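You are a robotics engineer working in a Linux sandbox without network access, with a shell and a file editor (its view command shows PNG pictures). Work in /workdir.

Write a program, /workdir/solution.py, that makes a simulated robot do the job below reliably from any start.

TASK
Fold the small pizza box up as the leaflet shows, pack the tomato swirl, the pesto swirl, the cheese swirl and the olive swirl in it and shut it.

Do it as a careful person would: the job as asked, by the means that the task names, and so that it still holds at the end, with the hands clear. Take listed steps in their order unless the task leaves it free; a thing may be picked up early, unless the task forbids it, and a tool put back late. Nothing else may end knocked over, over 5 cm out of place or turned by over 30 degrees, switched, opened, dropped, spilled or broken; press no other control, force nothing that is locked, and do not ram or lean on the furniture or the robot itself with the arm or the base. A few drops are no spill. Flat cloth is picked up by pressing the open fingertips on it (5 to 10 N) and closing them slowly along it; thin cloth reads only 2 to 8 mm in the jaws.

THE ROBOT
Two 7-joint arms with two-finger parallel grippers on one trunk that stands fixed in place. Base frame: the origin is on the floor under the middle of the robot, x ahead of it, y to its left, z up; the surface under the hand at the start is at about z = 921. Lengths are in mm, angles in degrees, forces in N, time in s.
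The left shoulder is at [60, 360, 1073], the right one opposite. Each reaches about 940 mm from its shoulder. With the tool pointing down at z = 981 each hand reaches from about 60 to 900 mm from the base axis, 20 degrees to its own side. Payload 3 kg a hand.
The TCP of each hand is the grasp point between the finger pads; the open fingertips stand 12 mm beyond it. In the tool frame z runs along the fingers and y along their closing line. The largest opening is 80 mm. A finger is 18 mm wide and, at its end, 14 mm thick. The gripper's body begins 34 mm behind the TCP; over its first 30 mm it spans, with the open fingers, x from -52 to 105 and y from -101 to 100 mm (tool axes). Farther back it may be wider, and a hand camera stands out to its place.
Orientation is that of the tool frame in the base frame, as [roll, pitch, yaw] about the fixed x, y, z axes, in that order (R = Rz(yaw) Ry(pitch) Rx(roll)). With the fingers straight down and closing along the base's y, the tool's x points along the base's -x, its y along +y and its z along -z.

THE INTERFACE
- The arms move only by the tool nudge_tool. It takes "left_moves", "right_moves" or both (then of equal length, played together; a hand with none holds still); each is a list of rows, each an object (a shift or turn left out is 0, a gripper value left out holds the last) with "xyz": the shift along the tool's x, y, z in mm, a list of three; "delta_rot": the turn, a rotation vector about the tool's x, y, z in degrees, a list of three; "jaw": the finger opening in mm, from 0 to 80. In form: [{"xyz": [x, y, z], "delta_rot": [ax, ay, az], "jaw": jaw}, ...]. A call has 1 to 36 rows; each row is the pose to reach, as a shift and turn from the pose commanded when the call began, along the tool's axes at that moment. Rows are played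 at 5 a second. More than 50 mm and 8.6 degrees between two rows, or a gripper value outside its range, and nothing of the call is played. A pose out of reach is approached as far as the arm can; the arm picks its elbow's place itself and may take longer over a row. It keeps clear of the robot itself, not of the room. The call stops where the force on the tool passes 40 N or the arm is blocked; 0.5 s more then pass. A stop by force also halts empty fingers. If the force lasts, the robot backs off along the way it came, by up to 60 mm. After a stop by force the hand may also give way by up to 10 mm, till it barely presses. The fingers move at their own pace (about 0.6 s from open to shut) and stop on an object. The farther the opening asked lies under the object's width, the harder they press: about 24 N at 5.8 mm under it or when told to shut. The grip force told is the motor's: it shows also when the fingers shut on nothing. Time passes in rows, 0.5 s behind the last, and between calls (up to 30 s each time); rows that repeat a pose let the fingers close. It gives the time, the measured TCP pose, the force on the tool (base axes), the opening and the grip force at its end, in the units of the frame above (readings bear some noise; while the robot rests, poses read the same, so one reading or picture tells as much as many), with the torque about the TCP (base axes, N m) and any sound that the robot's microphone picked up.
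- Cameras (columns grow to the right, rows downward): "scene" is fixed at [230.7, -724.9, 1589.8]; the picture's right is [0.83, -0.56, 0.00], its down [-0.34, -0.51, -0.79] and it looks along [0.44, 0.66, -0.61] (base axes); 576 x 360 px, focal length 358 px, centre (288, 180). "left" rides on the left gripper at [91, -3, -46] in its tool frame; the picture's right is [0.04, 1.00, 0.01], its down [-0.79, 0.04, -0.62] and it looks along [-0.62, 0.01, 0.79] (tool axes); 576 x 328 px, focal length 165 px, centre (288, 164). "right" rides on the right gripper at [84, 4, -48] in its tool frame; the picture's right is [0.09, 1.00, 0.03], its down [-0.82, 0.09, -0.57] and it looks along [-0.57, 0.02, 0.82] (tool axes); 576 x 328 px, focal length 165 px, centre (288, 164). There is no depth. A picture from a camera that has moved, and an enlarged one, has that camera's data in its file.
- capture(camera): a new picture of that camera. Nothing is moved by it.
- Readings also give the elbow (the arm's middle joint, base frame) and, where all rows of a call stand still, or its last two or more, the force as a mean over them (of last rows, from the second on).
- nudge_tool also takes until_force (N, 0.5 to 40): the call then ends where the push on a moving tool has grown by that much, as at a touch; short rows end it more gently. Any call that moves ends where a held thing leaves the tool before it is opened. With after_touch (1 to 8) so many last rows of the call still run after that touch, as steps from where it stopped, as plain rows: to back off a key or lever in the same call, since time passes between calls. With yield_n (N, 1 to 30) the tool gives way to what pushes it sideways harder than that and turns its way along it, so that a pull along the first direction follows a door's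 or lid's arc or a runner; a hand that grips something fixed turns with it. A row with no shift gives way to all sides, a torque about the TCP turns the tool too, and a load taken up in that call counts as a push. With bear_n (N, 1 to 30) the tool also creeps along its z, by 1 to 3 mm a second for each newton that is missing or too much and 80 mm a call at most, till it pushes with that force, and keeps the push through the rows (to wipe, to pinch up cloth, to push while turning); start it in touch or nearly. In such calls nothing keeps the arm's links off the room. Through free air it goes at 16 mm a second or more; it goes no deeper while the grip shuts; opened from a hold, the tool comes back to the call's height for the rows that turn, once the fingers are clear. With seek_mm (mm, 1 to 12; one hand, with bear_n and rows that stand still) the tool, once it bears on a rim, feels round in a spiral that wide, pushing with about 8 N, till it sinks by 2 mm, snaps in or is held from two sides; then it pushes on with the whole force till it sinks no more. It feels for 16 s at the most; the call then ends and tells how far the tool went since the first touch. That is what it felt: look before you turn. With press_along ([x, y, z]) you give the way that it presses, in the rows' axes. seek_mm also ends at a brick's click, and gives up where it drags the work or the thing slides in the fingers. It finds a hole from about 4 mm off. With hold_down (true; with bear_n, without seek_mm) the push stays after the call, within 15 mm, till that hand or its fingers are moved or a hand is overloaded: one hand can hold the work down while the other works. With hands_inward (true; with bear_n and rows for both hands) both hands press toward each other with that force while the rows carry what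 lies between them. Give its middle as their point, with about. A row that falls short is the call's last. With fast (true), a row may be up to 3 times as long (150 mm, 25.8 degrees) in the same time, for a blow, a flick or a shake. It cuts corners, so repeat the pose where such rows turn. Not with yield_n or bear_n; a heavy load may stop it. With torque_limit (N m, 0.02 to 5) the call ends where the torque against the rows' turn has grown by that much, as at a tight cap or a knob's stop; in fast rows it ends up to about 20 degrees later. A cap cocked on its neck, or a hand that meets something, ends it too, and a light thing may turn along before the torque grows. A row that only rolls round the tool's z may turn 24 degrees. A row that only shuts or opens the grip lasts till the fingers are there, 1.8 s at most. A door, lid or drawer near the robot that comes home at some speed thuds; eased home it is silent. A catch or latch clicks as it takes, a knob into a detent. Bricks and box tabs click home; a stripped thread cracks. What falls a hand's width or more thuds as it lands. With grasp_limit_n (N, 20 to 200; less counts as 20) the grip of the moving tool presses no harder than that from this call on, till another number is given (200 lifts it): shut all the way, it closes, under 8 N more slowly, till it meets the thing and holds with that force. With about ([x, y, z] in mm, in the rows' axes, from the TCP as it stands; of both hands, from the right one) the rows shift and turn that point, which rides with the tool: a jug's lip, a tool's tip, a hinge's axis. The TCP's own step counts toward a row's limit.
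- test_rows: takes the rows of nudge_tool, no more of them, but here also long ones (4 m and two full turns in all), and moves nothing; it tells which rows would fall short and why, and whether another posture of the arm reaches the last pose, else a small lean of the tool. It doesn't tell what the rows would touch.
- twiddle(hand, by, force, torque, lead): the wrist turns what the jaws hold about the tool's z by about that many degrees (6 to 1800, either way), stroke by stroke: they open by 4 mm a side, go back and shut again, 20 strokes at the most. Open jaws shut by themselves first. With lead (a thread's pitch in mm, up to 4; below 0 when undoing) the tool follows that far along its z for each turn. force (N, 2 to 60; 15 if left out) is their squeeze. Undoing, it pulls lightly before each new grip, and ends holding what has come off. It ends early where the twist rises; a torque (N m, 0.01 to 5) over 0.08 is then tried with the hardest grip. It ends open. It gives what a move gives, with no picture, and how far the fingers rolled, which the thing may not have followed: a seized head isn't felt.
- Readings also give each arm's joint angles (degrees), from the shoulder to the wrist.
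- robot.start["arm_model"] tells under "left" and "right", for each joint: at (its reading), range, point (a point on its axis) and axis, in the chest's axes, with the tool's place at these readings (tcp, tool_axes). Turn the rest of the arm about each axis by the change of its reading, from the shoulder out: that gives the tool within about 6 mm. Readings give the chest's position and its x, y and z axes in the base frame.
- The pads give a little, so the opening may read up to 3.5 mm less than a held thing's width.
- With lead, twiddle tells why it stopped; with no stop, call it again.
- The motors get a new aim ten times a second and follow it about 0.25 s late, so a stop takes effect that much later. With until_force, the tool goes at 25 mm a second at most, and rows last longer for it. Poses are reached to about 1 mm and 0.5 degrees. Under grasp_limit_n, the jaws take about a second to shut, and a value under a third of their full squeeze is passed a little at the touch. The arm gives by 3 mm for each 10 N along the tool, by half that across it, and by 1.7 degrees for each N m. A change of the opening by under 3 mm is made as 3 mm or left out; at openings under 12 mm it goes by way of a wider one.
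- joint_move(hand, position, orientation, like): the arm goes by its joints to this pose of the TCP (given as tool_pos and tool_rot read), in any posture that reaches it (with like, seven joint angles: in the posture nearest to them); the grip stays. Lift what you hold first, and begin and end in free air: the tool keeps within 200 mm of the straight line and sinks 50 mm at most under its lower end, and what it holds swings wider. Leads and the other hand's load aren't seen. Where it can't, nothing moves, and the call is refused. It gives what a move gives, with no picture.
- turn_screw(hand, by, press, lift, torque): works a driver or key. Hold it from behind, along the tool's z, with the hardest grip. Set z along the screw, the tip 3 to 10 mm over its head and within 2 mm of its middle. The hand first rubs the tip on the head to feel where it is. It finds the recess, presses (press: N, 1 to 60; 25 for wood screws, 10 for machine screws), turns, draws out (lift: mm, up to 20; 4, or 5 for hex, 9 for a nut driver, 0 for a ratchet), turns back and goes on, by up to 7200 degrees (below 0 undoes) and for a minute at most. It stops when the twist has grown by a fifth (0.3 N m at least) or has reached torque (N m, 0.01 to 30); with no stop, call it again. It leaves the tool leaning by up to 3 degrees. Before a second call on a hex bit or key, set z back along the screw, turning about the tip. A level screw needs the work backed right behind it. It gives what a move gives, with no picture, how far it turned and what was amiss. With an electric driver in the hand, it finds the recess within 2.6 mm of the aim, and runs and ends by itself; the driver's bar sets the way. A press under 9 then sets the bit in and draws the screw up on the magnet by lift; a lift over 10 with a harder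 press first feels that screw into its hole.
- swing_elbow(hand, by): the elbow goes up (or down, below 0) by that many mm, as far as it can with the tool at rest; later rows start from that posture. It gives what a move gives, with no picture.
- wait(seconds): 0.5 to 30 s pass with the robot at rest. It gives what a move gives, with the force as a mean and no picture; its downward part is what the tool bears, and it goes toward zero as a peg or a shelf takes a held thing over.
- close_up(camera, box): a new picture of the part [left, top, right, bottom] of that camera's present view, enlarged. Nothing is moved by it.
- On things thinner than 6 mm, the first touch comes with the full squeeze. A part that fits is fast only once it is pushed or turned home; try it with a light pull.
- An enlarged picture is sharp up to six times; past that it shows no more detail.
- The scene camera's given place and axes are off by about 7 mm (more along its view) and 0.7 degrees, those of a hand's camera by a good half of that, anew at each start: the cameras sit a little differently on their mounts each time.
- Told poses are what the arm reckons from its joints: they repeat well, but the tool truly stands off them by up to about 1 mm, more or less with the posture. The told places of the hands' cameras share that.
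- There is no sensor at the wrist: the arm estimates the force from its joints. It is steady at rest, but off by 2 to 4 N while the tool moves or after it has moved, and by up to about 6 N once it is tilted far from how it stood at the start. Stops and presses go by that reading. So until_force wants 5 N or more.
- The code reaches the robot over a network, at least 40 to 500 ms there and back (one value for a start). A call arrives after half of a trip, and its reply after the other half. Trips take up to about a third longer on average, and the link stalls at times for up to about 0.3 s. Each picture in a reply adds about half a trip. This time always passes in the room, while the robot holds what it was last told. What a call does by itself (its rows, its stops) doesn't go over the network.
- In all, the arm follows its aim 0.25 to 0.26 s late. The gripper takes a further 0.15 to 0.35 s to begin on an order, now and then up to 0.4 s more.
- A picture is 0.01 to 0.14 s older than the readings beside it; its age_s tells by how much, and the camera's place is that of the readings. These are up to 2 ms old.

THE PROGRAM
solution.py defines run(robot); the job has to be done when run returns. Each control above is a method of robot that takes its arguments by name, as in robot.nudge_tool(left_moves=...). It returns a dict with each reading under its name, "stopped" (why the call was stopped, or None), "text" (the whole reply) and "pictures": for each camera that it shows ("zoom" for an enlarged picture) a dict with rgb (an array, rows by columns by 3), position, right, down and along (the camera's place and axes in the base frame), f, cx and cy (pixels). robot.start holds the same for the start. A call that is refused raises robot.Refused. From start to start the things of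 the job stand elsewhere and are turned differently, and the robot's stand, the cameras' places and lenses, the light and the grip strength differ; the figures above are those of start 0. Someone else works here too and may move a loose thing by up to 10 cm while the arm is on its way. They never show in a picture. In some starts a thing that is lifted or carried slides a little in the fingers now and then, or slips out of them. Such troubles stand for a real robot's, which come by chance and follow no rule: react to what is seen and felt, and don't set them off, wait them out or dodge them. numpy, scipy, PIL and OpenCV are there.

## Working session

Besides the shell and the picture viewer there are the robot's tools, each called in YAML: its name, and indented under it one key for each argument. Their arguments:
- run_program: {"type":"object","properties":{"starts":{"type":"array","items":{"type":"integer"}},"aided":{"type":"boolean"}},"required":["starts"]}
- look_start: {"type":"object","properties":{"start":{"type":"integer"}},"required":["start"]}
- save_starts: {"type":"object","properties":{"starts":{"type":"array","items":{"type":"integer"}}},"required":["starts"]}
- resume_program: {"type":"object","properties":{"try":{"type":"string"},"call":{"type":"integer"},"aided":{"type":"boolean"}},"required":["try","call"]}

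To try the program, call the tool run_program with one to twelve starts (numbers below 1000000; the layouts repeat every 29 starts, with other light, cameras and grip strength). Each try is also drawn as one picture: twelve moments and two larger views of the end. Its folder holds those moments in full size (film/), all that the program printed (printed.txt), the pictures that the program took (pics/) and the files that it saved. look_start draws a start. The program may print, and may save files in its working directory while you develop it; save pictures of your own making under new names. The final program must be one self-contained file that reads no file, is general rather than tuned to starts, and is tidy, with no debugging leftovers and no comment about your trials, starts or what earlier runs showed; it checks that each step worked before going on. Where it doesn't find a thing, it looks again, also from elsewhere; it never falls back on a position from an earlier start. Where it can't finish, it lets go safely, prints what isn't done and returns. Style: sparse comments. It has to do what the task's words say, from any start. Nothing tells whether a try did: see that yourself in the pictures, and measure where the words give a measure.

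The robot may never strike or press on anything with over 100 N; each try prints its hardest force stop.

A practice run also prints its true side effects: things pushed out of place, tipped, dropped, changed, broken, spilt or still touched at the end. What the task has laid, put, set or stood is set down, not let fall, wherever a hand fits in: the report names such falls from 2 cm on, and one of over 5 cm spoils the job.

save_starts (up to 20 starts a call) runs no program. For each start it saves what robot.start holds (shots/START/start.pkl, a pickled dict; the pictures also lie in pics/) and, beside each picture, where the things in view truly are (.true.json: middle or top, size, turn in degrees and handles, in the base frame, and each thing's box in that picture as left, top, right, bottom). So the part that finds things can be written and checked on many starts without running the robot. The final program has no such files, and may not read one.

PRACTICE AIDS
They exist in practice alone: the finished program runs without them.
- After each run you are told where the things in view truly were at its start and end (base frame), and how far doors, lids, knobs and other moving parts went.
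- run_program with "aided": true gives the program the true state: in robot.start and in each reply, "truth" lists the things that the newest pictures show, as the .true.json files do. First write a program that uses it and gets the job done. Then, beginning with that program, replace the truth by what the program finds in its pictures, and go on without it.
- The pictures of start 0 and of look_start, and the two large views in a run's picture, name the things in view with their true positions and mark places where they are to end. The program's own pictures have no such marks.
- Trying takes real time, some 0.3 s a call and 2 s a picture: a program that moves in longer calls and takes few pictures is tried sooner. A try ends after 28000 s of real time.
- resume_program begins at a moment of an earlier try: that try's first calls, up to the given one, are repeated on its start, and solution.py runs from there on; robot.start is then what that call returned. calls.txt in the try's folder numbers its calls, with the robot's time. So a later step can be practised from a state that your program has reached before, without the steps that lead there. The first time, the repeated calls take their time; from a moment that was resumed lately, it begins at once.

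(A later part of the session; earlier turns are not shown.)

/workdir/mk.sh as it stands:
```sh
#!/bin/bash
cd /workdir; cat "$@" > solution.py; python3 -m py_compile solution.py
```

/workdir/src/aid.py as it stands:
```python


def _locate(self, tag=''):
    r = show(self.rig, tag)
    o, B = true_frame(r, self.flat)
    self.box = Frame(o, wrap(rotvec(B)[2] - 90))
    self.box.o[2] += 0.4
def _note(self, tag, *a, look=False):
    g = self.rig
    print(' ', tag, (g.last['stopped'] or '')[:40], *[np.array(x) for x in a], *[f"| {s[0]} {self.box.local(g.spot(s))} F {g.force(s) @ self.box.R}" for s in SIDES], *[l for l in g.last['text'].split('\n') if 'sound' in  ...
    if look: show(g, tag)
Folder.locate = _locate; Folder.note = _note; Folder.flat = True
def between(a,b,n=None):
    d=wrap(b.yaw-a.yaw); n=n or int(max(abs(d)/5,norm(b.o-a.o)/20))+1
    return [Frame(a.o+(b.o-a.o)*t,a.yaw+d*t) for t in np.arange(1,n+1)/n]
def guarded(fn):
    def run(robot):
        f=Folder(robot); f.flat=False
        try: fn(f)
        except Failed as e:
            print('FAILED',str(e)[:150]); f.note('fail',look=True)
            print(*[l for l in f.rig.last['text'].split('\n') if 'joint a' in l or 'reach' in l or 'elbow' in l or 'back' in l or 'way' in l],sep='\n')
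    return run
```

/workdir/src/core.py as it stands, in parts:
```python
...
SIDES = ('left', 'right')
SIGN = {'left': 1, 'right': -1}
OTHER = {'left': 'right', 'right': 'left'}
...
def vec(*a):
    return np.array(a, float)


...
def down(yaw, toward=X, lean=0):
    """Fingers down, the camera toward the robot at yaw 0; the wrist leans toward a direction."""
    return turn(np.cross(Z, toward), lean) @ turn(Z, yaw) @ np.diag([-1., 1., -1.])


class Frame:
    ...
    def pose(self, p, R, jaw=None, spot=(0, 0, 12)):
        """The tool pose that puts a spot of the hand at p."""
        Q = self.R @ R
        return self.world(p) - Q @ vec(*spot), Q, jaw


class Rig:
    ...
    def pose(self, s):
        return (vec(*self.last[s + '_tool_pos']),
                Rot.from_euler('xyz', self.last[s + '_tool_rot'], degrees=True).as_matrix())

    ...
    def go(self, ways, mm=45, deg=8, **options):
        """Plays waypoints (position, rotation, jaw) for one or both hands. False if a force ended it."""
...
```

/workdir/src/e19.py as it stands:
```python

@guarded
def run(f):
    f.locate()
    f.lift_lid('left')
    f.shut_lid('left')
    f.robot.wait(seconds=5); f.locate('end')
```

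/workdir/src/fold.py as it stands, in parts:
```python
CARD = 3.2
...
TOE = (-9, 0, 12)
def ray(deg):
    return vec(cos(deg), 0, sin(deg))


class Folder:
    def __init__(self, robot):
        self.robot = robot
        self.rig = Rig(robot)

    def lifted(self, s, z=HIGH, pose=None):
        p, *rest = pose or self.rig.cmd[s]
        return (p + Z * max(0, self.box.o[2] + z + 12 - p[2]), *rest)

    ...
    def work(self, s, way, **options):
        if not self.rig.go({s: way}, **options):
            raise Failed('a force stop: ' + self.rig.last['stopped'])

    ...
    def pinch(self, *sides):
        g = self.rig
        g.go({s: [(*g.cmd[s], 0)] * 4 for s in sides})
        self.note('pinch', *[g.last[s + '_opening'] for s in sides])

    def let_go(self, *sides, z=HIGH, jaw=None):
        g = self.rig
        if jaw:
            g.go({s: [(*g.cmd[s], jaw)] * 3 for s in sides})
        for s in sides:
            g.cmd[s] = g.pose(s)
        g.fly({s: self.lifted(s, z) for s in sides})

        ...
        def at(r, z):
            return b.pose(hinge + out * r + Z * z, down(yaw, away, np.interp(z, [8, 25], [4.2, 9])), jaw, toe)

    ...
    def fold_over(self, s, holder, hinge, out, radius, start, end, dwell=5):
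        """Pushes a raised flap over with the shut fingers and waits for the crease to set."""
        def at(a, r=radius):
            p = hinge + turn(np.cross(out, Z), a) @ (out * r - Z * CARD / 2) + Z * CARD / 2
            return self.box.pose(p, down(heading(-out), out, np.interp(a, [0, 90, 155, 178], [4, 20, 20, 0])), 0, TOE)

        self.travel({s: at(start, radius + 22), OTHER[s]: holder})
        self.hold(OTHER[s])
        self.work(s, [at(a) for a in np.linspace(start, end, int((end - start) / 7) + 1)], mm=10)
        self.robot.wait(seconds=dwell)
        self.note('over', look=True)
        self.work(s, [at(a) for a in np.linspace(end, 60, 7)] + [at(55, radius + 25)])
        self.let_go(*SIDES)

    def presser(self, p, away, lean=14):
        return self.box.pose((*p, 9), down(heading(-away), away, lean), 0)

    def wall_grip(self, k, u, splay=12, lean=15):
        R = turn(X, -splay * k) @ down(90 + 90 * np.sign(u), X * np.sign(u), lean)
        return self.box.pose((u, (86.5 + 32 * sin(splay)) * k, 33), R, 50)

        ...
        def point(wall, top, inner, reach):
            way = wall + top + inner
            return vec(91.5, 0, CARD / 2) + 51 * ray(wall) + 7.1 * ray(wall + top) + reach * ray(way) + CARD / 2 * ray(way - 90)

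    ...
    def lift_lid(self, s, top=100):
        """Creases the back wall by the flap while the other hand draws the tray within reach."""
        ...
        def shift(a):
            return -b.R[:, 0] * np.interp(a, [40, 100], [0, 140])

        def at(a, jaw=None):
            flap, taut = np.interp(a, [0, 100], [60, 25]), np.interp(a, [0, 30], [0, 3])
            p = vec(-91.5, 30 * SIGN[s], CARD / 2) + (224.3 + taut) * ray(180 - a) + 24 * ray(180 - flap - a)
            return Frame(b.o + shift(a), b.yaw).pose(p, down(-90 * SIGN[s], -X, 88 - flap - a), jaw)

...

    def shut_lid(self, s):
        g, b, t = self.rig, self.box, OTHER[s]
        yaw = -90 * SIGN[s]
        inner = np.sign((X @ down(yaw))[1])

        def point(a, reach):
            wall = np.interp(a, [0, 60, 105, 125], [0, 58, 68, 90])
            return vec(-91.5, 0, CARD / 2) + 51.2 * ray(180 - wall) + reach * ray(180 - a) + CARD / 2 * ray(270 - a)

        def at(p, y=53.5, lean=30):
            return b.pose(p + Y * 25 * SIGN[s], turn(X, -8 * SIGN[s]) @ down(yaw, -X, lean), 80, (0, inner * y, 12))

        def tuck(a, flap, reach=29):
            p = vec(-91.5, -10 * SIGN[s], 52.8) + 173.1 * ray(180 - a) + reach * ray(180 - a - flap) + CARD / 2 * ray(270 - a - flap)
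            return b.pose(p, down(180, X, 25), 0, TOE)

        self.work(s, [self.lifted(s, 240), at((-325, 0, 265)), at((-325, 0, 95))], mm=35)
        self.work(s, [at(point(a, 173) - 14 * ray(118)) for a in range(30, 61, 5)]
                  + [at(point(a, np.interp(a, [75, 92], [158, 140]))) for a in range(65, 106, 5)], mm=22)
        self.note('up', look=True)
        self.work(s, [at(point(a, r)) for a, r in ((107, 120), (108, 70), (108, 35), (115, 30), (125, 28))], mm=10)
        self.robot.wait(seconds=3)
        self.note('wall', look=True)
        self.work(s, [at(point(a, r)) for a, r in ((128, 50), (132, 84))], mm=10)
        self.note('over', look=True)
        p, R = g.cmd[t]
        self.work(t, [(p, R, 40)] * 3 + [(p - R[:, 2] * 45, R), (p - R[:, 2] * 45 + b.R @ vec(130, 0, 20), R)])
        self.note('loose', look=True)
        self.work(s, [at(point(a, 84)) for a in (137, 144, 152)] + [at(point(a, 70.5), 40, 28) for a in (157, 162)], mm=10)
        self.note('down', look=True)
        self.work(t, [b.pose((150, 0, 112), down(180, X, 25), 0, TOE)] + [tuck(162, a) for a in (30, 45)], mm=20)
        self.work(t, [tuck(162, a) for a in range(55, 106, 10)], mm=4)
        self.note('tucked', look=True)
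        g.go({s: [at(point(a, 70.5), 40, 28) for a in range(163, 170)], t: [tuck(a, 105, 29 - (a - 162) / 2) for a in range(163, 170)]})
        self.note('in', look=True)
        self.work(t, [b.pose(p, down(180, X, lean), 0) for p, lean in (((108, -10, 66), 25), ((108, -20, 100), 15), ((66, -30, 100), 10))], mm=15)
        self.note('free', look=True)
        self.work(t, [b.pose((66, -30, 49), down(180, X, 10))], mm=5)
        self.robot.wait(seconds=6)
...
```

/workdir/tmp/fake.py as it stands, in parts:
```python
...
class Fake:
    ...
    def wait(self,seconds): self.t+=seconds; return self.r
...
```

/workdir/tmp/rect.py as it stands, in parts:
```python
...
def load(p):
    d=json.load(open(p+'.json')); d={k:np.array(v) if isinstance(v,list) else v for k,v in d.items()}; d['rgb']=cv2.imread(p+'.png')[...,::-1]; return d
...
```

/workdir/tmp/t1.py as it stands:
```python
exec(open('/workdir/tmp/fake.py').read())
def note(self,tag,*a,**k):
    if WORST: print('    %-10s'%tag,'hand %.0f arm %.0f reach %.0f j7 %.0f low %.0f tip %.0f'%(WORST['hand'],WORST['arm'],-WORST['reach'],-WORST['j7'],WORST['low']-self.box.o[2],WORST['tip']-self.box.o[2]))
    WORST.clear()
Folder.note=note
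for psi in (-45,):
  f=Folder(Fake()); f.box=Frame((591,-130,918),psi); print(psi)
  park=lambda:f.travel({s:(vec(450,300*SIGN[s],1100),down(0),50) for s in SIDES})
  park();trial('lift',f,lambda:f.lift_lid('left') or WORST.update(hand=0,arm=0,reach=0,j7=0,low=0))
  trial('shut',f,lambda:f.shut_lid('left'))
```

resume_program:
  try: "040_start26"
  call: 265
  aided: true

```text
start 26: the program ran to its end; ended at 626 s after 35 calls; force stops 0; side effects: bake box flap is still touched; picture: runs/043_start26/film.png
truly, at the start (base frame, mm): small pizza box middle [706.0, -223.0, 919.0], turned 60.0 degrees; tomato swirl middle [759.0, 195.0, 940.0], turned -152.0 degrees; small pizza box inside top [704.0, -223.0, 920.0], turned 60.0 degrees; pesto swirl middle [742.0, 267.0, 940.0], turned -112.0 degrees; cheese swirl middle [852.0, 218.0, 940.0], turned -30.0 degrees; olive swirl middle [851.0, 287.0, 940.0], turned -65.0 degrees; small pizza box left lid wing middle [453.0, -197.0, 919.0], turned to 0.0 degrees (shut 90.0, open 0.0); small pizza box left back ear middle [549.0, -263.0, 919.0], turned to 0.0 degrees (shut 90.0, open 0.0); small pizza box lid middle [506.0, -110.0, 919.0], turned to 0.0 degrees (shut 90.0, open 0.0); small pizza box back wall middle [604.0, -165.0, 919.0], turned to -0.0 degrees (shut 90.0, open 0.0); small pizza box lid flap middle [413.0, -57.0, 919.0], turned to 0.0 degrees (shut 90.0, open 0.0); small pizza box right lid wing middle [554.0, -20.0, 919.0], turned to 0.0 degrees (shut 90.0, open 0.0); small pizza box left side middle [650.0, -321.0, 919.0], turned to 0.0 degrees (shut 90.0, open 0.0); small serving board middle [785.0, 254.0, 923.0], turned -82.0 degrees; small pizza box right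 back ear middle [660.0, -68.0, 919.0], turned to 0.0 degrees (shut 90.0, open 0.0); small pizza box right side middle [761.0, -126.0, 919.0], turned to 0.0 degrees (shut 90.0, open 0.0)
truly, at the end (base frame, mm): small pizza box middle [698.0, -273.0, 919.0], turned 38.0 degrees; tomato swirl middle [759.0, 195.0, 940.0], turned -152.0 degrees; pesto swirl middle [742.0, 267.0, 940.0], turned -112.0 degrees; cheese swirl middle [852.0, 218.0, 940.0], turned -30.0 degrees; olive swirl middle [851.0, 287.0, 940.0], turned -65.0 degrees; small pizza box lid middle [604.0, -151.0, 1040.0], turned to 17.2 degrees (shut 90.0, open 0.0); small pizza box left lid wing middle [550.0, -214.0, 1050.0], turned to 92.7 degrees (shut 90.0, open 0.0); small pizza box right lid wing middle [680.0, -113.0, 1050.0], turned to 85.7 degrees (shut 90.0, open 0.0); small pizza box lid flap middle [591.0, -134.0, 1140.0], turned to 47.2 degrees (shut 90.0, open 0.0); small pizza box back wall middle [632.0, -188.0, 939.0], turned to 51.9 degrees (shut 90.0, open 0.0); small pizza box left back ear middle [600.0, -240.0, 944.0], turned to 95.1 degrees (shut 90.0, open 0.0); small pizza box right back ear middle [692.0, -169.0, 945.0], turned to 95.8 degrees (shut 90.0, open 0.0); small pizza box left side middle [630.0, -325.0, 945.0], turned to 91.5 degrees (shut 90.0, open 0.0); small pizza box right side middle [767.0, -219.0, 945.0], turned to 88.7 degrees (shut 90.0, open 0.0); small pizza box wall top middle [752.0, -343.0, 971.0], turned to 78.8 degrees (shut 90.0, open 0.0); small pizza box inner wall middle [750.0, -340.0, 946.0], turned to 100.2 degrees (shut 90.0, open 0.0)
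truly, parts that move: small pizza box left lid wing turns from 90 (shut) to 0 (open) degrees: 0 at the start, 0 to 108.1 on the way, 92.7 at the end; small pizza box left back ear turns from 90 (shut) to 0 (open) degrees: 0 at the start, 0 to 110.4 on the way, 95.1 at the end; small pizza box lid turns from 90 (shut) to 0 (open) degrees: 0 at the start, -0.4 to 34.1 on the way, 17.2 at the end; small pizza box back wall turns from 90 (shut) to 0 (open) degrees: -0 at the start, -0.1 to 91.3 on the way, 51.9 at the end; small pizza box lid flap turns from 90 (shut) to 0 (open) degrees: 0 at the start, 0 to 59.4 on the way, 47.2 at the end; small pizza box right lid wing turns from 90 (shut) to 0 (open) degrees: 0 at the start, 0 to 96.8 on the way, 85.7 at the end; small pizza box left side turns from 90 (shut) to 0 (open) degrees: 0 at the start, 0 to 91.5 on the way, 91.5 at the end; small pizza box right back ear turns from 90 (shut) to 0 (open) degrees: 0 at the start, 0 to 110.8 on the way, 95.8 at the end
.9] F [-3.4  1.1  0. ]
  lifted  | l [-178.1   30.6  245.3] F [-0.6  3.4  4.4] | r [-114.2  -88.    32.4] F [ 2.7 -3.1 -1.1]
## lifted 566.3 [495.0, -35.0, 920.0] 45.0 1 bwl 91 fwl 90 iwl 100 lber 95 llwg 93 lse 90 ld 10 lfp 27 rlwg 96 wtp 79
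  rest  | l [-260.1   30.2  199.2] F [0.1 1.5 0.5] | r [  3.  -87.6  32.4] F [ 0.6 -1.1  0. ]
## rest 576.6 [578.0, -118.0, 920.0] 45.0  fwl 90 iwl 100 lber 95 llwg 93 lse 90 lfp 46 rfer 90 rlwg 96 wtp 79
  up  | l [-121.9   21.5  157.7] F [-0.3  3.7  0.5] | r [  2.5 -87.8  32.5] F [ 1.2 -1.2 -0.7]
## up 584.2 [579.0, -118.0, 919.0] 45.0  bwl 91 fwl 90 iwl 100 lber 95 llwg 93 lse 89 ld 14 lfp 46 rlwg 96 wtp 79
  wall  | l [-126.    23.9   52.9] F [-10.4   5.2  10.3] | r [  5.2 -89.   32.5] F [ 7.6 -3.  -2.9]
## wall 587.8 [583.0, -123.0, 919.0] 42.0  bwl 91 fwl 90 iwl 100 lber 104 llwg 93 lse 89 ld 34 rber 104 rlwg 96 wtp 79
  over  | l [-85.9  25.2  87.8] F [-8.7  8.9 -2.1] | r [  8.3 -88.8  35.8] F [10.5 -4.8  3.7]
## over 593.7 [607.0, -138.0, 940.0] 26.0 11 bwl 91 fwl 90 iwl 100 lber 110 llwg 108 lse 92 ld 33 rber 111 rlwg 96 wtp 79
  loose  | l [-83.2  21.   89.5] F [ 0.4  2.3 -1.3] | r [154.2 -88.8  92.1] F [-1.1 -1.8 -0.3]
## loose 596.4 [627.0, -212.0, 919.0] 25.0  bwl 67 fwl 90 iwl 100 lber 95 llwg 94 lse 92 ld 20 rfer 90 rlwg 96 wtp 79
  down  | l [-60.1  22.2  56.7] F [-0.1  2.6  0.2] | r [155.  -88.5  91.3] F [-0.9 -1.4 -0.2]
## down 598.6 [639.0, -238.0, 919.0] 23.0  bwl 64 fwl 90 iwl 100 lber 95 llwg 94 lse 92 ld 20 rber 96 rfer 90 wtp 79
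  tucked  | l [-60.2  22.4  56.9] F [ 0.6  2.8 -0.2] | r [ 84.8 -10.5  73.2] F [ 0.6 -1.6 -1. ]
## tucked 604.3 [642.0, -244.0, 919.0] 22.0  bwl 62 iwl 100 lber 95 llwg 94 lse 92 ld 19 rber 96 rlwg 96 rse 89 wtp 79
  in  | l [-57.8  22.5  48.8] F [0.5 3.2 0.4] | r [ 87.2 -10.7  55.5] F [-0.7 -1.  -0.2]
## in 606.6 [643.0, -248.0, 919.0] 22.0  bwl 61 iwl 100 lber 95 llwg 94 lse 92 ld 19 rber 96 rlwg 96 rse 89 wtp 79
  free  | l [-57.6  22.4  49. ] F [ 0.9  3.3 -0.5] | r [ 66.8 -30.3  99.3] F [-0.4 -0.7 -0.3]
## free 609.0 [672.0, -262.0, 919.0] 33.0  bwl 55 iwl 100 lber 95 llwg 94 lse 92 ld 17 lfp 47 rber 96 rlwg 96 rse 89 wtp 79
  pressed  | l [-57.9  22.4  49. ] F [-0.3  3.5 -1.1] | r [ 66.5 -30.8  48.2] F [-0.4 -2.2  1.3]
## pressed 612.1 [699.0, -272.0, 920.0] 39.0  bwl 46 iwl 100 lber 95 llwg 93 lse 92 ld 19 lfp 55 rber 96 rlwg 86 rse 89 wtp 79
## end 620.0 [698.0, -273.0, 919.0] 38.0  bwl 52 iwl 100 lber 95 llwg 93 lse 92 ld 17 lfp 47 rber 96 rlwg 86 rse 89 wtp 79
```

```bash
cd /workdir && ls runs/043_start26/pics | grep png; python3 - <<'E'
import cv2,glob,numpy as np
F=sorted(glob.glob('runs/043_start26/pics/*.png'))[3:6]
ims=[cv2.resize(cv2.imread(f)[60:240,290:490],None,fx=2.6,fy=2.6,interpolation=cv2.INTER_CUBIC) for f in F]
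cv2.imwrite('tmp/a.png',np.hstack(ims))
E
```

```text
320_scene.png
321_scene.png
327_scene.png
330_scene.png
333_scene.png
336_scene.png
338_scene.png
340_scene.png
342_scene.png
345_scene.png
347_scene.png
349_scene.png
352_scene.png
355_scene.png
```

View /workdir/tmp/a.png

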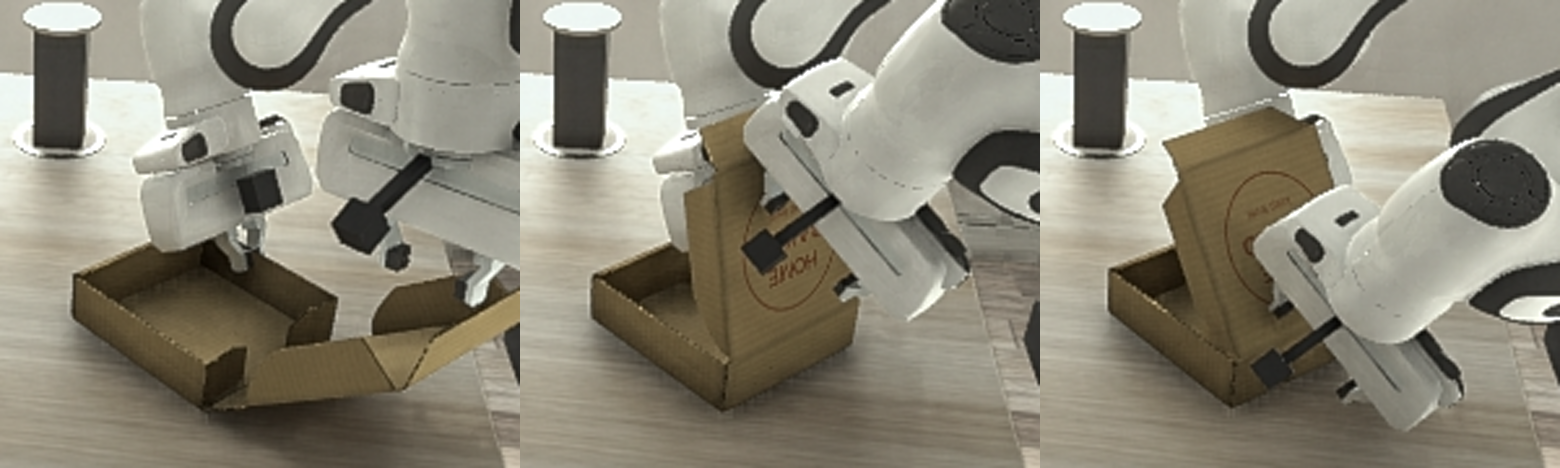

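```bash
cd /workdir && python3 - <<'E'
s=open('src/fold.py').read()
s=s.replace("np.interp(a, [40, 100], [0, 140])","np.interp(a, [50, 100], [0, 140])")
a=s.index("        self.work(s, [self.lifted(s, 240)")
s=s[:a]+'''        self.work(t, [(*g.cmd[t], 30)] * 3 + [self.wall_grip(-SIGN[s], 62, 1, 33)])
        self.pinch(t)
'''+s[a:]
a=s.index("        self.work(s, [at(point(a, r)) for a, r in ((107, 120)"); b=s.index("        self.note('over', look=True)\n        p, R = g.cmd[t]")
s=s[:a]+'''        self.work(s, [at(point(a, 135)) for a in range(110, 136, 5)], mm=15)
'''+s[b:]
s=s.replace("vec(130, 0, 20)","vec(100, 0, 20)")
s=s.replace("self.work(s, [at(point(a, 84)) for a in (137, 144, 152)] +","self.work(s, [at(point(a, 135)) for a in (140, 146, 152)], mm=10)\n        self.note('low', look=True)\n        self.work(s, [at(point(152, 84))] +")
open('src/fold.py','w').write(s)
E
./mk.sh src/core.py src/fold.py src/dev.py src/aid.py src/clash.py src/e19.py; python3 tmp/t1.py
```

```text
-45
    pinch      hand 99 arm 311 reach 518 j7 74 low 16 tip 4
    lifted     hand 43 arm 53 reach 686 j7 74 low 16 tip 16
    rest       hand 43 arm 53 reach 686 j7 74 low 27 tip 28
lift           hand 0 arm 0 reach 0 j7 0 low -918 t 22
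    pinch      hand 99 arm 155 reach 522 j7 77 low 21 tip 27
    up         hand 99 arm 146 reach 522 j7 77 low 21 tip 28
    over       hand 102 arm 102 reach 522 j7 77 low 21 tip 28
    loose      hand 102 arm 102 reach 623 j7 87 low 21 tip 28
    low        hand 148 arm 194 reach 623 j7 87 low 78 tip 63
    down       hand 154 arm 202 reach 623 j7 87 low 48 tip 31
    tucked     hand 52 arm 102 reach 649 j7 86 low 48 tip 50
    in         hand 51 arm 99 reach 587 j7 75 low 40 tip 23
    free       hand 26 arm 76 reach 600 j7 77 low 40 tip 42
    pressed    hand 20 arm 55 reach 537 j7 74 low 40 tip 42
shut           hand 23 arm 54 reach 548 j7 74 low 81 t 41
```

resume_program:
  try: "040_start26"
  call: 265
  aided: true

```text
start 26: the program ran to its end; ended at 612 s after 32 calls; force stops 1, the hardest at 49 N; side effects: bake box back is still touched; bake box lid is still touched; picture: runs/044_start26/film.png
truly, at the start (base frame, mm): small pizza box middle [706.0, -223.0, 919.0], turned 60.0 degrees; tomato swirl middle [759.0, 195.0, 940.0], turned -152.0 degrees; small pizza box inside top [704.0, -223.0, 920.0], turned 60.0 degrees; pesto swirl middle [742.0, 267.0, 940.0], turned -112.0 degrees; cheese swirl middle [852.0, 218.0, 940.0], turned -30.0 degrees; olive swirl middle [851.0, 287.0, 940.0], turned -65.0 degrees; small pizza box left lid wing middle [453.0, -197.0, 919.0], turned to 0.0 degrees (shut 90.0, open 0.0); small pizza box left back ear middle [549.0, -263.0, 919.0], turned to 0.0 degrees (shut 90.0, open 0.0); small pizza box lid middle [506.0, -110.0, 919.0], turned to 0.0 degrees (shut 90.0, open 0.0); small pizza box back wall middle [604.0, -165.0, 919.0], turned to -0.0 degrees (shut 90.0,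 open 0.0); small pizza box lid flap middle [413.0, -57.0, 919.0], turned to 0.0 degrees (shut 90.0, open 0.0); small pizza box right lid wing middle [554.0, -20.0, 919.0], turned to 0.0 degrees (shut 90.0, open 0.0); small pizza box left side middle [650.0, -321.0, 919.0], turned to 0.0 degrees (shut 90.0, open 0.0); small serving board middle [785.0, 254.0, 923.0], turned -82.0 degrees; small pizza box right back ear middle [660.0, -68.0, 919.0], turned to 0.0 degrees (shut 90.0, open 0.0); small pizza box right side middle [761.0, -126.0, 919.0], turned to 0.0 degrees (shut 90.0, open 0.0)
truly, at the end (base frame, mm): small pizza box middle [593.0, -130.0, 919.0], turned 42.0 degrees; tomato swirl middle [759.0, 195.0, 940.0], turned -152.0 degrees; small pizza box inside top [592.0, -128.0, 920.0], turned 42.0 degrees; pesto swirl middle [742.0, 267.0, 940.0], turned -112.0 degrees; cheese swirl middle [852.0, 218.0, 940.0], turned -30.0 degrees; olive swirl middle [851.0, 287.0, 940.0], turned -65.0 degrees; small pizza box lid flap middle [645.0, -188.0, 990.0], turned to 89.1 degrees (shut 90.0, open 0.0); small pizza box back wall middle [530.0, -60.0, 945.0], turned to 86.3 degrees (shut 90.0, open 0.0); small pizza box right back ear middle [577.0, -25.0, 945.0], turned to 89.4 degrees (shut 90.0, open 0.0); small pizza box lid middle [586.0, -122.0, 990.0], turned to 80.1 degrees (shut 90.0, open 0.0); small pizza box wall top middle [652.0, -195.0, 970.0], turned to 94.1 degrees (shut 90.0, open 0.0); small pizza box inner wall middle [650.0, -193.0, 944.0], turned to 85.1 degrees (shut 90.0, open 0.0); small pizza box right lid wing middle [650.0, -74.0, 972.0], turned to 96.1 degrees (shut 90.0, open 0.0); small pizza box front wall middle [654.0, -198.0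, 945.0], turned to 89.4 degrees (shut 90.0, open 0.0); small pizza box left back ear middle [490.0, -103.0, 945.0], turned to 89.4 degrees (shut 90.0, open 0.0); small pizza box right side middle [657.0, -72.0, 945.0], turned to 89.6 degrees (shut 90.0, open 0.0)
truly, parts that move: small pizza box left lid wing turns from 90 (shut) to 0 (open) degrees: 0 at the start, 0 to 93.4 on the way, 93.3 at the end; small pizza box left back ear turns from 90 (shut) to 0 (open) degrees: 0 at the start, 0 to 95.6 on the way, 89.4 at the end; small pizza box lid turns from 90 (shut) to 0 (open) degrees: 0 at the start, -0.9 to 80.1 on the way, 80.1 at the end; small pizza box back wall turns from 90 (shut) to 0 (open) degrees: -0 at the start, -0.1 to 90.7 on the way, 86.3 at the end; small pizza box lid flap turns from 90 (shut) to 0 (open) degrees: 0 at the start, 0 to 89.1 on the way, 89.1 at the end; small pizza box right lid wing turns from 90 (shut) to 0 (open) degrees: 0 at the start, 0 to 96.2 on the way, 96.1 at the end; small pizza box left side turns from 90 (shut) to 0 (open) degrees: 0 at the start, 0 to 89.8 on the way, 89.2 at the end; small pizza box right back ear turns from 90 (shut) to 0 (open) degrees: 0 at the start, 0 to 96 on the way, 89.4 at the end
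rest 576.6 [592.0, -132.0, 920.0] 45.0  fwl 90 iwl 100 lber 95 llwg 93 lse 90 lfp 45 rfer 90 rlwg 96 wtp 79
  pinch  2.9 | l [-236.6   30.5  199.3] F [0.1 0.2 0.3] | r [ 62.4 -87.8  32.8] F [-0.2 -1.1  0. ]
  up  | l [-121.9   21.1  157.9] F [ 0.1  1.7 -1. ] | r [ 62.5 -87.9  32.9] F [ 0.1 -1.8 -1.5]
## up 588.6 [595.0, -135.0, 919.0] 45.0  bwl 89 fwl 90 iwl 100 llwg 93 lse 89 ld 6 lfp 45 rfer 90 rlwg 96 wtp 79
  over  | l [-43.2  21.1 122.6] F [-0.2  2.3  1.2] | r [ 62.3 -87.6  32.9] F [ 0.6 -1.6 -1.2]
## over 591.5 [596.0, -135.0, 919.0] 45.0  bwl 91 fwl 90 iwl 100 llwg 93 lse 89 ld 42 lfp 45 rber 96 rlwg 96 wtp 79
  loose  | l [-43.5  21.  122.6] F [1.  2.1 2.2] | r [186.8 -88.2  90.5] F [-0.9 -1.3 -1. ]
## loose 594.3 [598.0, -136.0, 919.0] 44.0  bwl 91 fwl 90 lber 95 llwg 93 ld 42 lfp 45 rber 96 rlwg 96 rse 89 wtp 79
  low  | l [-19.4  21.7  91. ] F [-0.1  3.   0.6] | r [186.9 -88.5  90. ] F [-0.7 -0.8 -0.8]
## low 596.4 [600.0, -138.0, 919.0] 44.0  bwl 91 lber 95 llwg 93 lse 89 ld 59 lfp 45 rber 96 rlwg 96 rse 89 wtp 79
  down  | l [-60.6  22.8  57.5] F [-0.4  3.3  1.4] | r [186.9 -88.6  90.1] F [-0.7 -1.  -0.5]
## down 598.9 [601.0, -138.0, 919.0] 43.0  bwl 91 lber 95 llwg 93 lse 89 ld 68 lfp 45 rber 96 rlwg 96 rse 89 wtp 79
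  tucked  | l [-61.7  22.5  56.7] F [-4.9  2.8 -0.2] | r [ 87.1 -10.4  73.9] F [ 5.3 -1.8  0.7]
## tucked 604.5 [588.0, -127.0, 919.0] 42.0  bwl 88 fwl 90 iwl 100 lber 95 ld 78 rber 96 rfer 90 rlwg 96 rse 89 wtp 79
  in  | l [-59.2  22.3  54.1] F [-7.1  0.9 11. ] | r [ 87.9 -10.9  56.8] F [ 3.4 -1.3  1.2]
## in 606.8 [589.0, -127.0, 919.0] 42.0  bwl 91 fwl 90 iwl 100 lber 96 ld 75 rber 96 rfer 90 rlwg 96 rse 89 wtp 79
  free  | l [-58.1  22.6  53.5] F [-3.   2.1  8.4] | r [ 66.8 -30.3  99.5] F [-0.1 -0.7 -0.4]
## free 609.2 [591.0, -129.0, 919.0] 42.0  bwl 89 fwl 90 iwl 100 lber 96 llwg 93 ld 76 rber 96 rlwg 96 rse 89 wtp 79
FAILED a force stop: stopped in row 6 (right hand): the force on the tool passed its limit at 49 N (the readings are from after the stop); the commanded pose
  fail stopped in row 6 (right hand): the force | l [-58.   23.8  52.9] F [-1.5  4.1  1.3] | r [ 66.4 -29.6  95.8] F [-0.7 -1.1  3.8]
## fail 611.3 [593.0, -130.0, 919.0] 42.0  bwl 86 fwl 89 iwl 85 lber 89 llwg 93 ld 80 rber 89 rlwg 96 rse 90 wtp 94
left_joint angles: [-87.8, -27.8, 125.3, 116.3, 65.1, 31.3, -139.4]
left_elbow: [120.1, 167.8, 1330.0]
right_joint angles: [50.5, 13.8, -39.5, 110.3, 19.0, 65.4, -132.4]
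right_elbow: [188.1, -287.0, 1364.9]
```

```bash
cd /workdir && grep -n "59[4-9]\.\|60[0-9]\." runs/044_start26/calls.txt | tail -12; python3 - <<'E'
s=open('src/fold.py').read()
a=s.index("        self.work(t, [b.pose((150, 0, 112)")
s=s[:a]+'''
    def tuck_flap(self, s):
        g, b, t = self.rig, self.box, OTHER[s]
        yaw = -90 * SIGN[s]
        inner = np.sign((X @ down(yaw))[1])

        def on_lid(a):
            p = vec(-91.5, 15 * SIGN[s], 52.8) + 73 * ray(180 - a) + CARD / 2 * ray(270 - a)
            return b.pose(p, down(yaw, -X, 28), 80, (0, inner * 40, 12))

        def tuck(u, z, lean=25):
            return b.pose((u, 0, z), down(180, X, lean), 44, TOE)

        self.work(s, [on_lid(158)], mm=5)
        self.work(t, [tuck(150, 110), tuck(112, 84)], mm=25)
        self.work(t, [tuck(95, 84), tuck(80, 86), tuck(72, 88), tuck(69, 88)], mm=3)
        self.note('tucked', look=True)
        g.go({s: [on_lid(a) for a in np.linspace(158, 171, 10)], t: [tuck(u, z) for u, z in np.linspace((69, 88), (72, 63), 10)]})
        self.note('in', look=True)
        self.work(t, [tuck(100, 67), tuck(100, 105, 15), tuck(60, 105, 10)], mm=15)
        self.note('free', look=True)
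        for z in (75, 65, 60, 56, 53):
            self.work(t, [tuck(60, z, 10)], mm=4)
            self.note('press', look=True)
        self.robot.wait(seconds=6)
        self.note('pressed', look=True)
        self.let_go(*SIDES)
'''
open('src/fold.py','w').write(s)
E
cat > src/e20.py <<'E'

@guarded
def run(f):
    f.locate()
    f.tuck_flap('left'); f.locate('end')
    f.robot.wait(seconds=10); f.locate('end')
E
./mk.sh src/core.py src/fold.py src/dev.py src/aid.py src/clash.py src/e20.py
```

```text
284:284 594.5 s capture
285:285 596.4 s nudge_tool
286:286 596.5 s capture
287:287 598.9 s nudge_tool
288:288 599.0 s capture
289:289 601.5 s nudge_tool
290:290 604.5 s nudge_tool
291:291 604.7 s capture
292:292 606.8 s nudge_tool
293:293 606.9 s capture
294:294 609.2 s nudge_tool
295:295 609.4 s capture
```

resume_program:
  try: "044_start26"
  call: 288
  aided: true

```text
start 26: the program ran to its end; ended at 612 s after 9 calls; force stops 2, the hardest at 45 N; side effects: bake box lid is still touched; bake box flap is still touched; picture: runs/045_start26/film.png
truly, at the start (base frame, mm): small pizza box middle [706.0, -223.0, 919.0], turned 60.0 degrees; tomato swirl middle [759.0, 195.0, 940.0], turned -152.0 degrees; small pizza box inside top [704.0, -223.0, 920.0], turned 60.0 degrees; pesto swirl middle [742.0, 267.0, 940.0], turned -112.0 degrees; cheese swirl middle [852.0, 218.0, 940.0], turned -30.0 degrees; olive swirl middle [851.0, 287.0, 940.0], turned -65.0 degrees; small pizza box left lid wing middle [453.0, -197.0, 919.0], turned to 0.0 degrees (shut 90.0, open 0.0); small pizza box left back ear middle [549.0, -263.0, 919.0], turned to 0.0 degrees (shut 90.0, open 0.0); small pizza box lid middle [506.0, -110.0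, 919.0], turned to 0.0 degrees (shut 90.0, open 0.0); small pizza box back wall middle [604.0, -165.0, 919.0], turned to -0.0 degrees (shut 90.0, open 0.0); small pizza box lid flap middle [413.0, -57.0, 919.0], turned to 0.0 degrees (shut 90.0, open 0.0); small pizza box right lid wing middle [554.0, -20.0, 919.0], turned to 0.0 degrees (shut 90.0, open 0.0); small pizza box left side middle [650.0, -321.0, 919.0], turned to 0.0 degrees (shut 90.0, open 0.0); small serving board middle [785.0, 254.0, 923.0], turned -82.0 degrees; small pizza box right back ear middle [660.0, -68.0, 919.0], turned to 0.0 degrees (shut 90.0, open 0.0); small pizza box right side middle [761.0, -126.0, 919.0], turned to 0.0 degrees (shut 90.0, open 0.0)
truly, at the end (base frame, mm): small pizza box middle [603.0, -159.0, 919.0], turned 42.0 degrees; tomato swirl middle [759.0, 195.0, 940.0], turned -152.0 degrees; small pizza box inside top [602.0, -158.0, 920.0], turned 42.0 degrees; pesto swirl middle [742.0, 267.0, 940.0], turned -112.0 degrees; cheese swirl middle [852.0, 218.0, 940.0], turned -30.0 degrees; olive swirl middle [851.0, 287.0, 940.0], turned -65.0 degrees; small pizza box lid flap middle [635.0, -195.0, 1079.0], turned to 63.3 degrees (shut 90.0, open 0.0); small pizza box back wall middle [539.0, -88.0, 944.0], turned to 82.0 degrees (shut 90.0, open 0.0); small pizza box lid middle [580.0, -133.0, 1028.0], turned to 55.6 degrees (shut 90.0, open 0.0); small pizza box right back ear middle [590.0, -56.0, 945.0], turned to 95.1 degrees (shut 90.0, open 0.0); small pizza box wall top middle [662.0, -225.0, 971.0], turned to 78.8 degrees (shut 90.0, open 0.0); small pizza box right lid wing middle [650.0, -92.0, 1016.0], turned to 96.1 degrees (shut 90.0, open 0.0);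 small pizza box inner wall middle [659.0, -222.0, 946.0], turned to 100.2 degrees (shut 90.0, open 0.0); small pizza box front wall middle [664.0, -227.0, 945.0], turned to 89.6 degrees (shut 90.0, open 0.0); small pizza box right front ear middle [705.0, -186.0, 945.0], turned to 89.6 degrees (shut 90.0, open 0.0); small pizza box left back ear middle [502.0, -134.0, 945.0], turned to 95.2 degrees (shut 90.0, open 0.0)
truly, parts that move: small pizza box left lid wing turns from 90 (shut) to 0 (open) degrees: 0 at the start, 0 to 93.4 on the way, 93.4 at the end; small pizza box left back ear turns from 90 (shut) to 0 (open) degrees: 0 at the start, 0 to 95.4 on the way, 95.2 at the end; small pizza box lid turns from 90 (shut) to 0 (open) degrees: 0 at the start, -0.9 to 67.8 on the way, 55.6 at the end; small pizza box back wall turns from 90 (shut) to 0 (open) degrees: -0 at the start, -0.1 to 90.7 on the way, 82 at the end; small pizza box lid flap turns from 90 (shut) to 0 (open) degrees: 0 at the start, 0 to 83.8 on the way, 63.3 at the end; small pizza box right lid wing turns from 90 (shut) to 0 (open) degrees: 0 at the start, 0 to 96.2 on the way, 96.1 at the end; small pizza box left side turns from 90 (shut) to 0 (open) degrees: 0 at the start, 0 to 89.8 on the way, 89.2 at the end; small pizza box right back ear turns from 90 (shut) to 0 (open) degrees: 0 at the start, 0 to 96 on the way, 95.1 at the end
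##  599.0 [601.0, -139.0, 919.0] 43.0  bwl 91 lber 95 llwg 93 lse 89 ld 68 lfp 45 rber 96 rlwg 96 rse 89 wtp 79
  tucked  | l [-62.4  14.5  69.9] F [-16.1  -0.3  14.6] | r [84.3 -1.8 87.5] F [18.3  3.8  0.4]
## tucked 606.6 [608.0, -160.0, 919.0] 42.0  bwl 90 fwl 90 iwl 100 lber 95 llwg 93 ld 51 rber 96 rfer 90 rlwg 96 wtp 79
  in stopped in row 9 (left hand): the force  | l [-60.9  14.4  65.4] F [-3.3  2.4  4.1] | r [90.5 -3.2 72.3] F [ 2.3 -0.8 -0.8]
## in 609.1 [603.0, -158.0, 919.0] 42.0  bwl 85 fwl 90 iwl 100 lber 95 ld 63 rber 95 rfer 90 rlwg 96 rse 89 wtp 79
FAILED a force stop: stopped in row 8 (left hand): the force on the tool passed its limit at 45 N (the readings are from after the stop); the commanded pose 
  fail stopped in row 8 (left hand): the force  | l [-67.1  14.7  77.1] F [-4.1  2.1  4.1] | r [ 87.1  -2.8 108.7] F [ 4.3 -3.1  0. ]
## fail 611.8 [603.0, -159.0, 919.0] 42.0  bwl 82 fwl 90 iwl 100 lber 95 ld 56 lfp 63 rber 95 rfer 90 rlwg 96 wtp 79
left_joint angles: [-83.4, -26.1, 124.2, 118.2, 64.5, 21.6, -143.8]
left_elbow: [107.0, 172.9, 1336.0]
right_joint angles: [44.4, 21.7, -37.9, 98.2, 23.9, 73.1, -132.7]
right_elbow: [222.2, -272.0, 1342.1]
```

```bash
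cd /workdir && sed -n 272,277p runs/044_start26/calls.txt; python3 - <<'E'
s=open('src/fold.py').read()
a=s.index("    def shut_lid")
s=s[:a]+'''    def on_lid(self, s, p, y=53.5):
        yaw = -90 * SIGN[s]
        return self.box.pose(p + Y * 12 * SIGN[s], down(yaw, -X, 28), 80, (0, np.sign((X @ down(yaw))[1]) * y, 12))

    def lower_lid(self, s):
        g, b, t = self.rig, self.box, OTHER[s]
        self.work(t, [(*g.cmd[t], 40)] * 5 + [self.wall_grip(-SIGN[s], 62, 1, 33)])
        self.pinch(t)
        self.work(s, [self.lifted(s, 240), self.on_lid(s, (-325, 0, 265)), self.on_lid(s, (-325, 0, 95))], mm=35)
        self.work(s, [self.on_lid(s, lid_point(a, 173) - 14 * ray(118)) for a in range(30, 61, 5)]
                  + [self.on_lid(s, lid_point(a, np.interp(a, [75, 92, 108, 125], [158, 140, 135, 86]))) for a in range(65, 138, 3)], mm=22)
        self.note('over', look=True)
        p, R = g.cmd[t]
        self.work(t, [(p, R, 40)] * 4 + [(p - R[:, 2] * 45, R), (p - R[:, 2] * 45 + b.R @ vec(100, 0, 20), R)])
        self.work(s, [self.on_lid(s, lid_point(a, 86)) for a in (144, 152)] + [self.on_lid(s, lid_point(a, 72.5), 40) for a in (156, 160)], mm=10)
        self.note('down', look=True)

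    def tuck_flap(self, s):
        g, b, t = self.rig, self.box, OTHER[s]

        def at(p, lean=25):
            return b.pose(p, down(180, X, lean), 40, TOE)

        def tuck(a, flap, reach):
            return at(lid_point(a, 173.1, 0) + reach * ray(180 - a - flap) + CARD / 2 * ray(270 - a - flap))

        self.work(t, [at((150, 0, 125)), at((112, 0, 125)), tuck(160, 35, 37)], mm=25)
        self.work(t, [tuck(160, a, np.interp(a, [45, 120], [36, 24])) for a in range(45, 121, 15)], mm=4)
        self.note('tucked', look=True)
        g.go({s: [self.on_lid(s, lid_point(a, 72.5), 40) for a in range(160, 172)], t: [tuck(a, 120, 24) for a in range(160, 172)]})
        self.note('in', look=True)
        self.work(t, [at((100, 0, 63)), at((100, 0, 105), 15), at((60, 0, 105), 10)], mm=15)
        self.note('free', look=True)
        for z in (75, 65, 60, 56, 53):
            self.work(t, [at((60, 0, z), 10)], mm=4)
            self.note('press', look=True)
        self.robot.wait(seconds=6)
        self.note('pressed', look=True)
        self.let_go(*SIDES)
'''
s=s.replace('''class Folder:''','''def lid_point(a, reach, off=CARD / 2):
    """A point of the lid when it has swung up by a degrees, the back wall first."""
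    return vec(-91.5, 0, CARD / 2) + 51.2 * ray(180 - min(90.5, .93 * a)) + reach * ray(180 - a) + off * ray(270 - a)


class Folder:''')
open('src/fold.py','w').write(s)
E
cat > src/e20.py <<'E'

@guarded
def run(f):
    f.locate(); f.box.o[2]=917.6
    f.lower_lid('left')
    f.tuck_flap('left'); f.locate('end')
    f.robot.wait(seconds=10); f.locate('end')
E
./mk.sh src/core.py src/fold.py src/dev.py src/aid.py src/clash.py src/e20.py; grep -h foot_top shots/26/pics/*true.json | head -0; python3 -c "
import json
d=json.load(open('/workdir/shots/26/pics/000_scene.true.json'))
d=d if isinstance(d,list) else d.get('things',d)
print([x for x in d if x['name']=='small pizza box'])"
```

```text
272 571.8 s capture
273 574.7 s nudge_tool
274 576.6 s nudge_tool
275 576.7 s capture
276 579.1 s nudge_tool
277 581.4 s nudge_tool
[{'name': 'small pizza box', 'centre': [706.0, -223.0, 919.0], 'size': [173.0, 183.0, 3.0], 'yaw': 60.0, 'tilt': 0, 'foot_top_z': [917.0, 920.0], 'box': [276, 139, 365, 188]}]
```

resume_program:
  try: "044_start26"
  call: 274
  aided: true

```text
start 26: the program ran to its end; ended at 635 s after 32 calls; force stops 0; side effects: bake box flap is still touched; picture: runs/046_start26/film.png
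truly, at the start (base frame, mm): small pizza box middle [706.0, -223.0, 919.0], turned 60.0 degrees; tomato swirl middle [759.0, 195.0, 940.0], turned -152.0 degrees; small pizza box inside top [704.0, -223.0, 920.0], turned 60.0 degrees; pesto swirl middle [742.0, 267.0, 940.0], turned -112.0 degrees; cheese swirl middle [852.0, 218.0, 940.0], turned -30.0 degrees; olive swirl middle [851.0, 287.0, 940.0], turned -65.0 degrees; small pizza box left lid wing middle [453.0, -197.0, 919.0], turned to 0.0 degrees (shut 90.0, open 0.0); small pizza box left back ear middle [549.0, -263.0, 919.0], turned to 0.0 degrees (shut 90.0, open 0.0); small pizza box lid middle [506.0, -110.0, 919.0], turned to 0.0 degrees (shut 90.0, open 0.0); small pizza box back wall middle [604.0, -165.0, 919.0], turned to -0.0 degrees (shut 90.0, open 0.0); small pizza box lid flap middle [413.0, -57.0, 919.0], turned to 0.0 degrees (shut 90.0, open 0.0); small pizza box right lid wing middle [554.0, -20.0, 919.0], turned to 0.0 degrees (shut 90.0, open 0.0); small pizza box left side middle [650.0, -321.0, 919.0], turned to 0.0 degrees (shut 90.0, open 0.0); small serving board middle [785.0, 254.0, 923.0], turned -82.0 degrees; small pizza box right back ear middle [660.0, -68.0, 919.0], turned to 0.0 degrees (shut 90.0, open 0.0); small pizza box right side middle [761.0, -126.0, 919.0], turned to 0.0 degrees (shut 90.0, open 0.0)
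truly, at the end (base frame, mm): small pizza box middle [595.0, -138.0, 919.0], turned 45.0 degrees; tomato swirl middle [759.0, 195.0, 940.0], turned -152.0 degrees; small pizza box inside top [593.0, -136.0, 921.0], turned 45.0 degrees; pesto swirl middle [742.0, 267.0, 940.0], turned -112.0 degrees; cheese swirl middle [852.0, 218.0, 940.0], turned -30.0 degrees; olive swirl middle [851.0, 287.0, 940.0], turned -65.0 degrees; small pizza box lid flap middle [654.0, -196.0, 1044.0], turned to -3.7 degrees (shut 90.0, open 0.0); small pizza box lid middle [584.0, -127.0, 1003.0], turned to 72.6 degrees (shut 90.0, open 0.0); small pizza box wall top middle [658.0, -200.0, 971.0], turned to 79.0 degrees (shut 90.0, open 0.0); small pizza box inner wall middle [655.0, -197.0, 946.0], turned to 100.1 degrees (shut 90.0, open 0.0); small pizza box front wall middle [660.0, -202.0, 945.0], turned to 89.6 degrees (shut 90.0, open 0.0); small pizza box right lid wing middle [648.0, -77.0, 985.0], turned to 95.1 degrees (shut 90.0, open 0.0); small pizza box back wall middle [528.0, -72.0, 945.0], turned to 85.2 degrees (shut 90.0, open 0.0); small pizza box right back ear middle [573.0, -34.0, 945.0], turned to 89.3 degrees (shut 90.0, open 0.0); small pizza box right front ear middle [698.0, -159.0, 945.0], turned to 89.6 degrees (shut 90.0, open 0.0); small pizza box left lid wing middle [534.0, -192.0, 985.0], turned to 92.5 degrees (shut 90.0, open 0.0)
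truly, parts that move: small pizza box left lid wing turns from 90 (shut) to 0 (open) degrees: 0 at the start, 0 to 93.4 on the way, 92.5 at the end; small pizza box left back ear turns from 90 (shut) to 0 (open) degrees: 0 at the start, 0 to 95.4 on the way, 89.4 at the end; small pizza box lid turns from 90 (shut) to 0 (open) degrees: 0 at the start, -1.1 to 91.9 on the way, 72.6 at the end; small pizza box back wall turns from 90 (shut) to 0 (open) degrees: -0 at the start, -0.1 to 90.7 on the way, 85.2 at the end; small pizza box lid flap turns from 90 (shut) to 0 (open) degrees: 0 at the start, -29.1 to 74.3 on the way, -3.7 at the end; small pizza box right lid wing turns from 90 (shut) to 0 (open) degrees: 0 at the start, 0 to 96.2 on the way, 95.1 at the end; small pizza box left side turns from 90 (shut) to 0 (open) degrees: 0 at the start, 0 to 89.8 on the way, 89.2 at the end; small pizza box right back ear turns from 90 (shut) to 0 (open) degrees: 0 at the start, 0 to 96 on the way, 89.3 at the end
  3.2] | r [ 62.1 -87.4  32.9] F [ 0.1 -0.6 -0.5]
## over 592.2 [594.0, -135.0, 919.0] 45.0  bwl 91 fwl 90 iwl 100 lber 95 llwg 93 lse 89 ld 45 rber 96 rlwg 96 wtp 79
  down  | l [-59.2  11.8  59.5] F [-0.4  1.8  1.4] | r [185.8 -88.3  91.1] F [ 0.2 -1.1 -0.4]
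## down 596.9 [597.0, -138.0, 919.0] 45.0  bwl 91 lber 95 llwg 93 lse 89 ld 67 lfp 45 rber 96 rlwg 96 rse 89 wtp 79
  tucked  | l [-61.7  11.6  59.2] F [-9.9  3.4  2.1] | r [82.2 -0.8 86.8] F [11.2 -0.8  1.8]
## tucked 602.8 [589.0, -132.0, 919.0] 45.0  bwl 86 fwl 90 iwl 100 lber 89 ld 80 rber 89 rfer 90 rlwg 96 rse 89 wtp 79
  in  | l [-59.9  12.1  48.7] F [-15.2   2.1   9.8] | r [90.5 -1.6 60. ] F [16.8 -1.   9.7]
## in 606.1 [588.0, -132.0, 919.0] 45.0  bwl 87 fwl 90 iwl 100 lber 89 ld 88 rber 89 rfer 90 rlwg 95 rse 89 wtp 79
  free  | l [-55.   11.4  46.1] F [0.7 2.8 0.6] | r [ 69.1   0.3 103.2] F [ 0.8 -0.9 -0.1]
## free 608.6 [593.0, -136.0, 919.0] 45.0  bwl 88 fwl 90 iwl 100 lber 90 ld 84 lfp 40 rber 90 rlwg 95 rse 89 wtp 79
  press  | l [-55.   11.4  45.9] F [ 0.4  2.6 -0.3] | r [69.1 -0.1 73.9] F [-0.4 -1.9  1.8]
## press 611.0 [593.0, -136.0, 919.0] 45.0  bwl 88 fwl 90 iwl 100 lber 90 ld 85 lfp 40 rber 90 rfer 90 rlwg 95 wtp 79
  press  | l [-55.   11.4  45.9] F [ 0.3  2.7 -0.4] | r [69.5 -0.1 65.5] F [-0.7 -1.6  3.5]
## press 612.5 [593.0, -136.0, 919.0] 45.0  bwl 89 fwl 90 iwl 100 lber 90 ld 88 lfp 35 rber 91 rfer 90 rlwg 95 wtp 79
  press  | l [-55.2  11.4  46. ] F [ 0.4  2.8 -0.2] | r [69.8  0.3 61.6] F [-1.4 -2.5  7.1]
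## press 613.7 [593.0, -136.0, 919.0] 45.0  bwl 89 fwl 90 iwl 100 lber 90 ld 89 lfp 18 rber 91 rfer 90 rlwg 95 wtp 79
  press  | l [-55.2  11.2  46.1] F [ 0.6  2.8 -0.3] | r [69.4  0.2 60.1] F [-2.7 -3.9 12.8]
## press 614.9 [593.0, -136.0, 919.0] 45.0  bwl 88 fwl 90 iwl 100 lber 90 ld 90 lfp 7 rber 90 rfer 90 rlwg 95 wtp 79
  press  | l [-55.2  11.3  46.1] F [ 0.5  2.6 -0.3] | r [69.2  0.3 57. ] F [-1.8 -5.  12.1]
## press 616.0 [593.0, -136.0, 919.0] 45.0  bwl 88 fwl 90 iwl 100 lber 90 ld 91 lfp -26 rber 90 rfer 90 rlwg 95 wtp 79
  pressed  | l [-55.2  11.3  46.1] F [ 0.5  2.6 -0.3] | r [69.2  0.3 57. ] F [-1.8 -5.  12.1]
## pressed 616.0 [593.0, -136.0, 919.0] 45.0  bwl 88 fwl 90 iwl 100 lber 89 ld 92 lfp -29 rber 89 rfer 90 rlwg 95 wtp 79
## end 624.1 [595.0, -138.0, 919.0] 45.0  bwl 85 fwl 90 iwl 100 llwg 92 ld 73 lfp -4 rber 89 rfer 90 rlwg 95 wtp 79
## end 624.1 [595.0, -138.0, 919.0] 45.0  bwl 85 fwl 90 iwl 100 llwg 92 ld 73 lfp -4 rber 89 rfer 90 rlwg 95 wtp 79
```

```bash
cd /workdir && cat > src/e20.py <<'E'

@guarded
def run(f):
    f.locate()
    f.fold_over('left',f.presser((-190,0),X,8),vec(-315.8,0,0),-X,34,30,126); f.locate('flap')
    f.lift_lid('left')
    f.lower_lid('left')
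    f.tuck_flap('left'); f.locate('end')
    f.robot.wait(seconds=10); f.locate('end')
E
sed -i 's/np.interp(a, \[0, 100\], \[60, 25\])/np.interp(a, [0, 100], [68, 30])/; s/s: at(0, 50)})\n        self.pinch/XX/' src/fold.py
./mk.sh src/core.py src/fold.py src/dev.py src/aid.py src/clash.py src/e20.py
```

```text
(no output)
```

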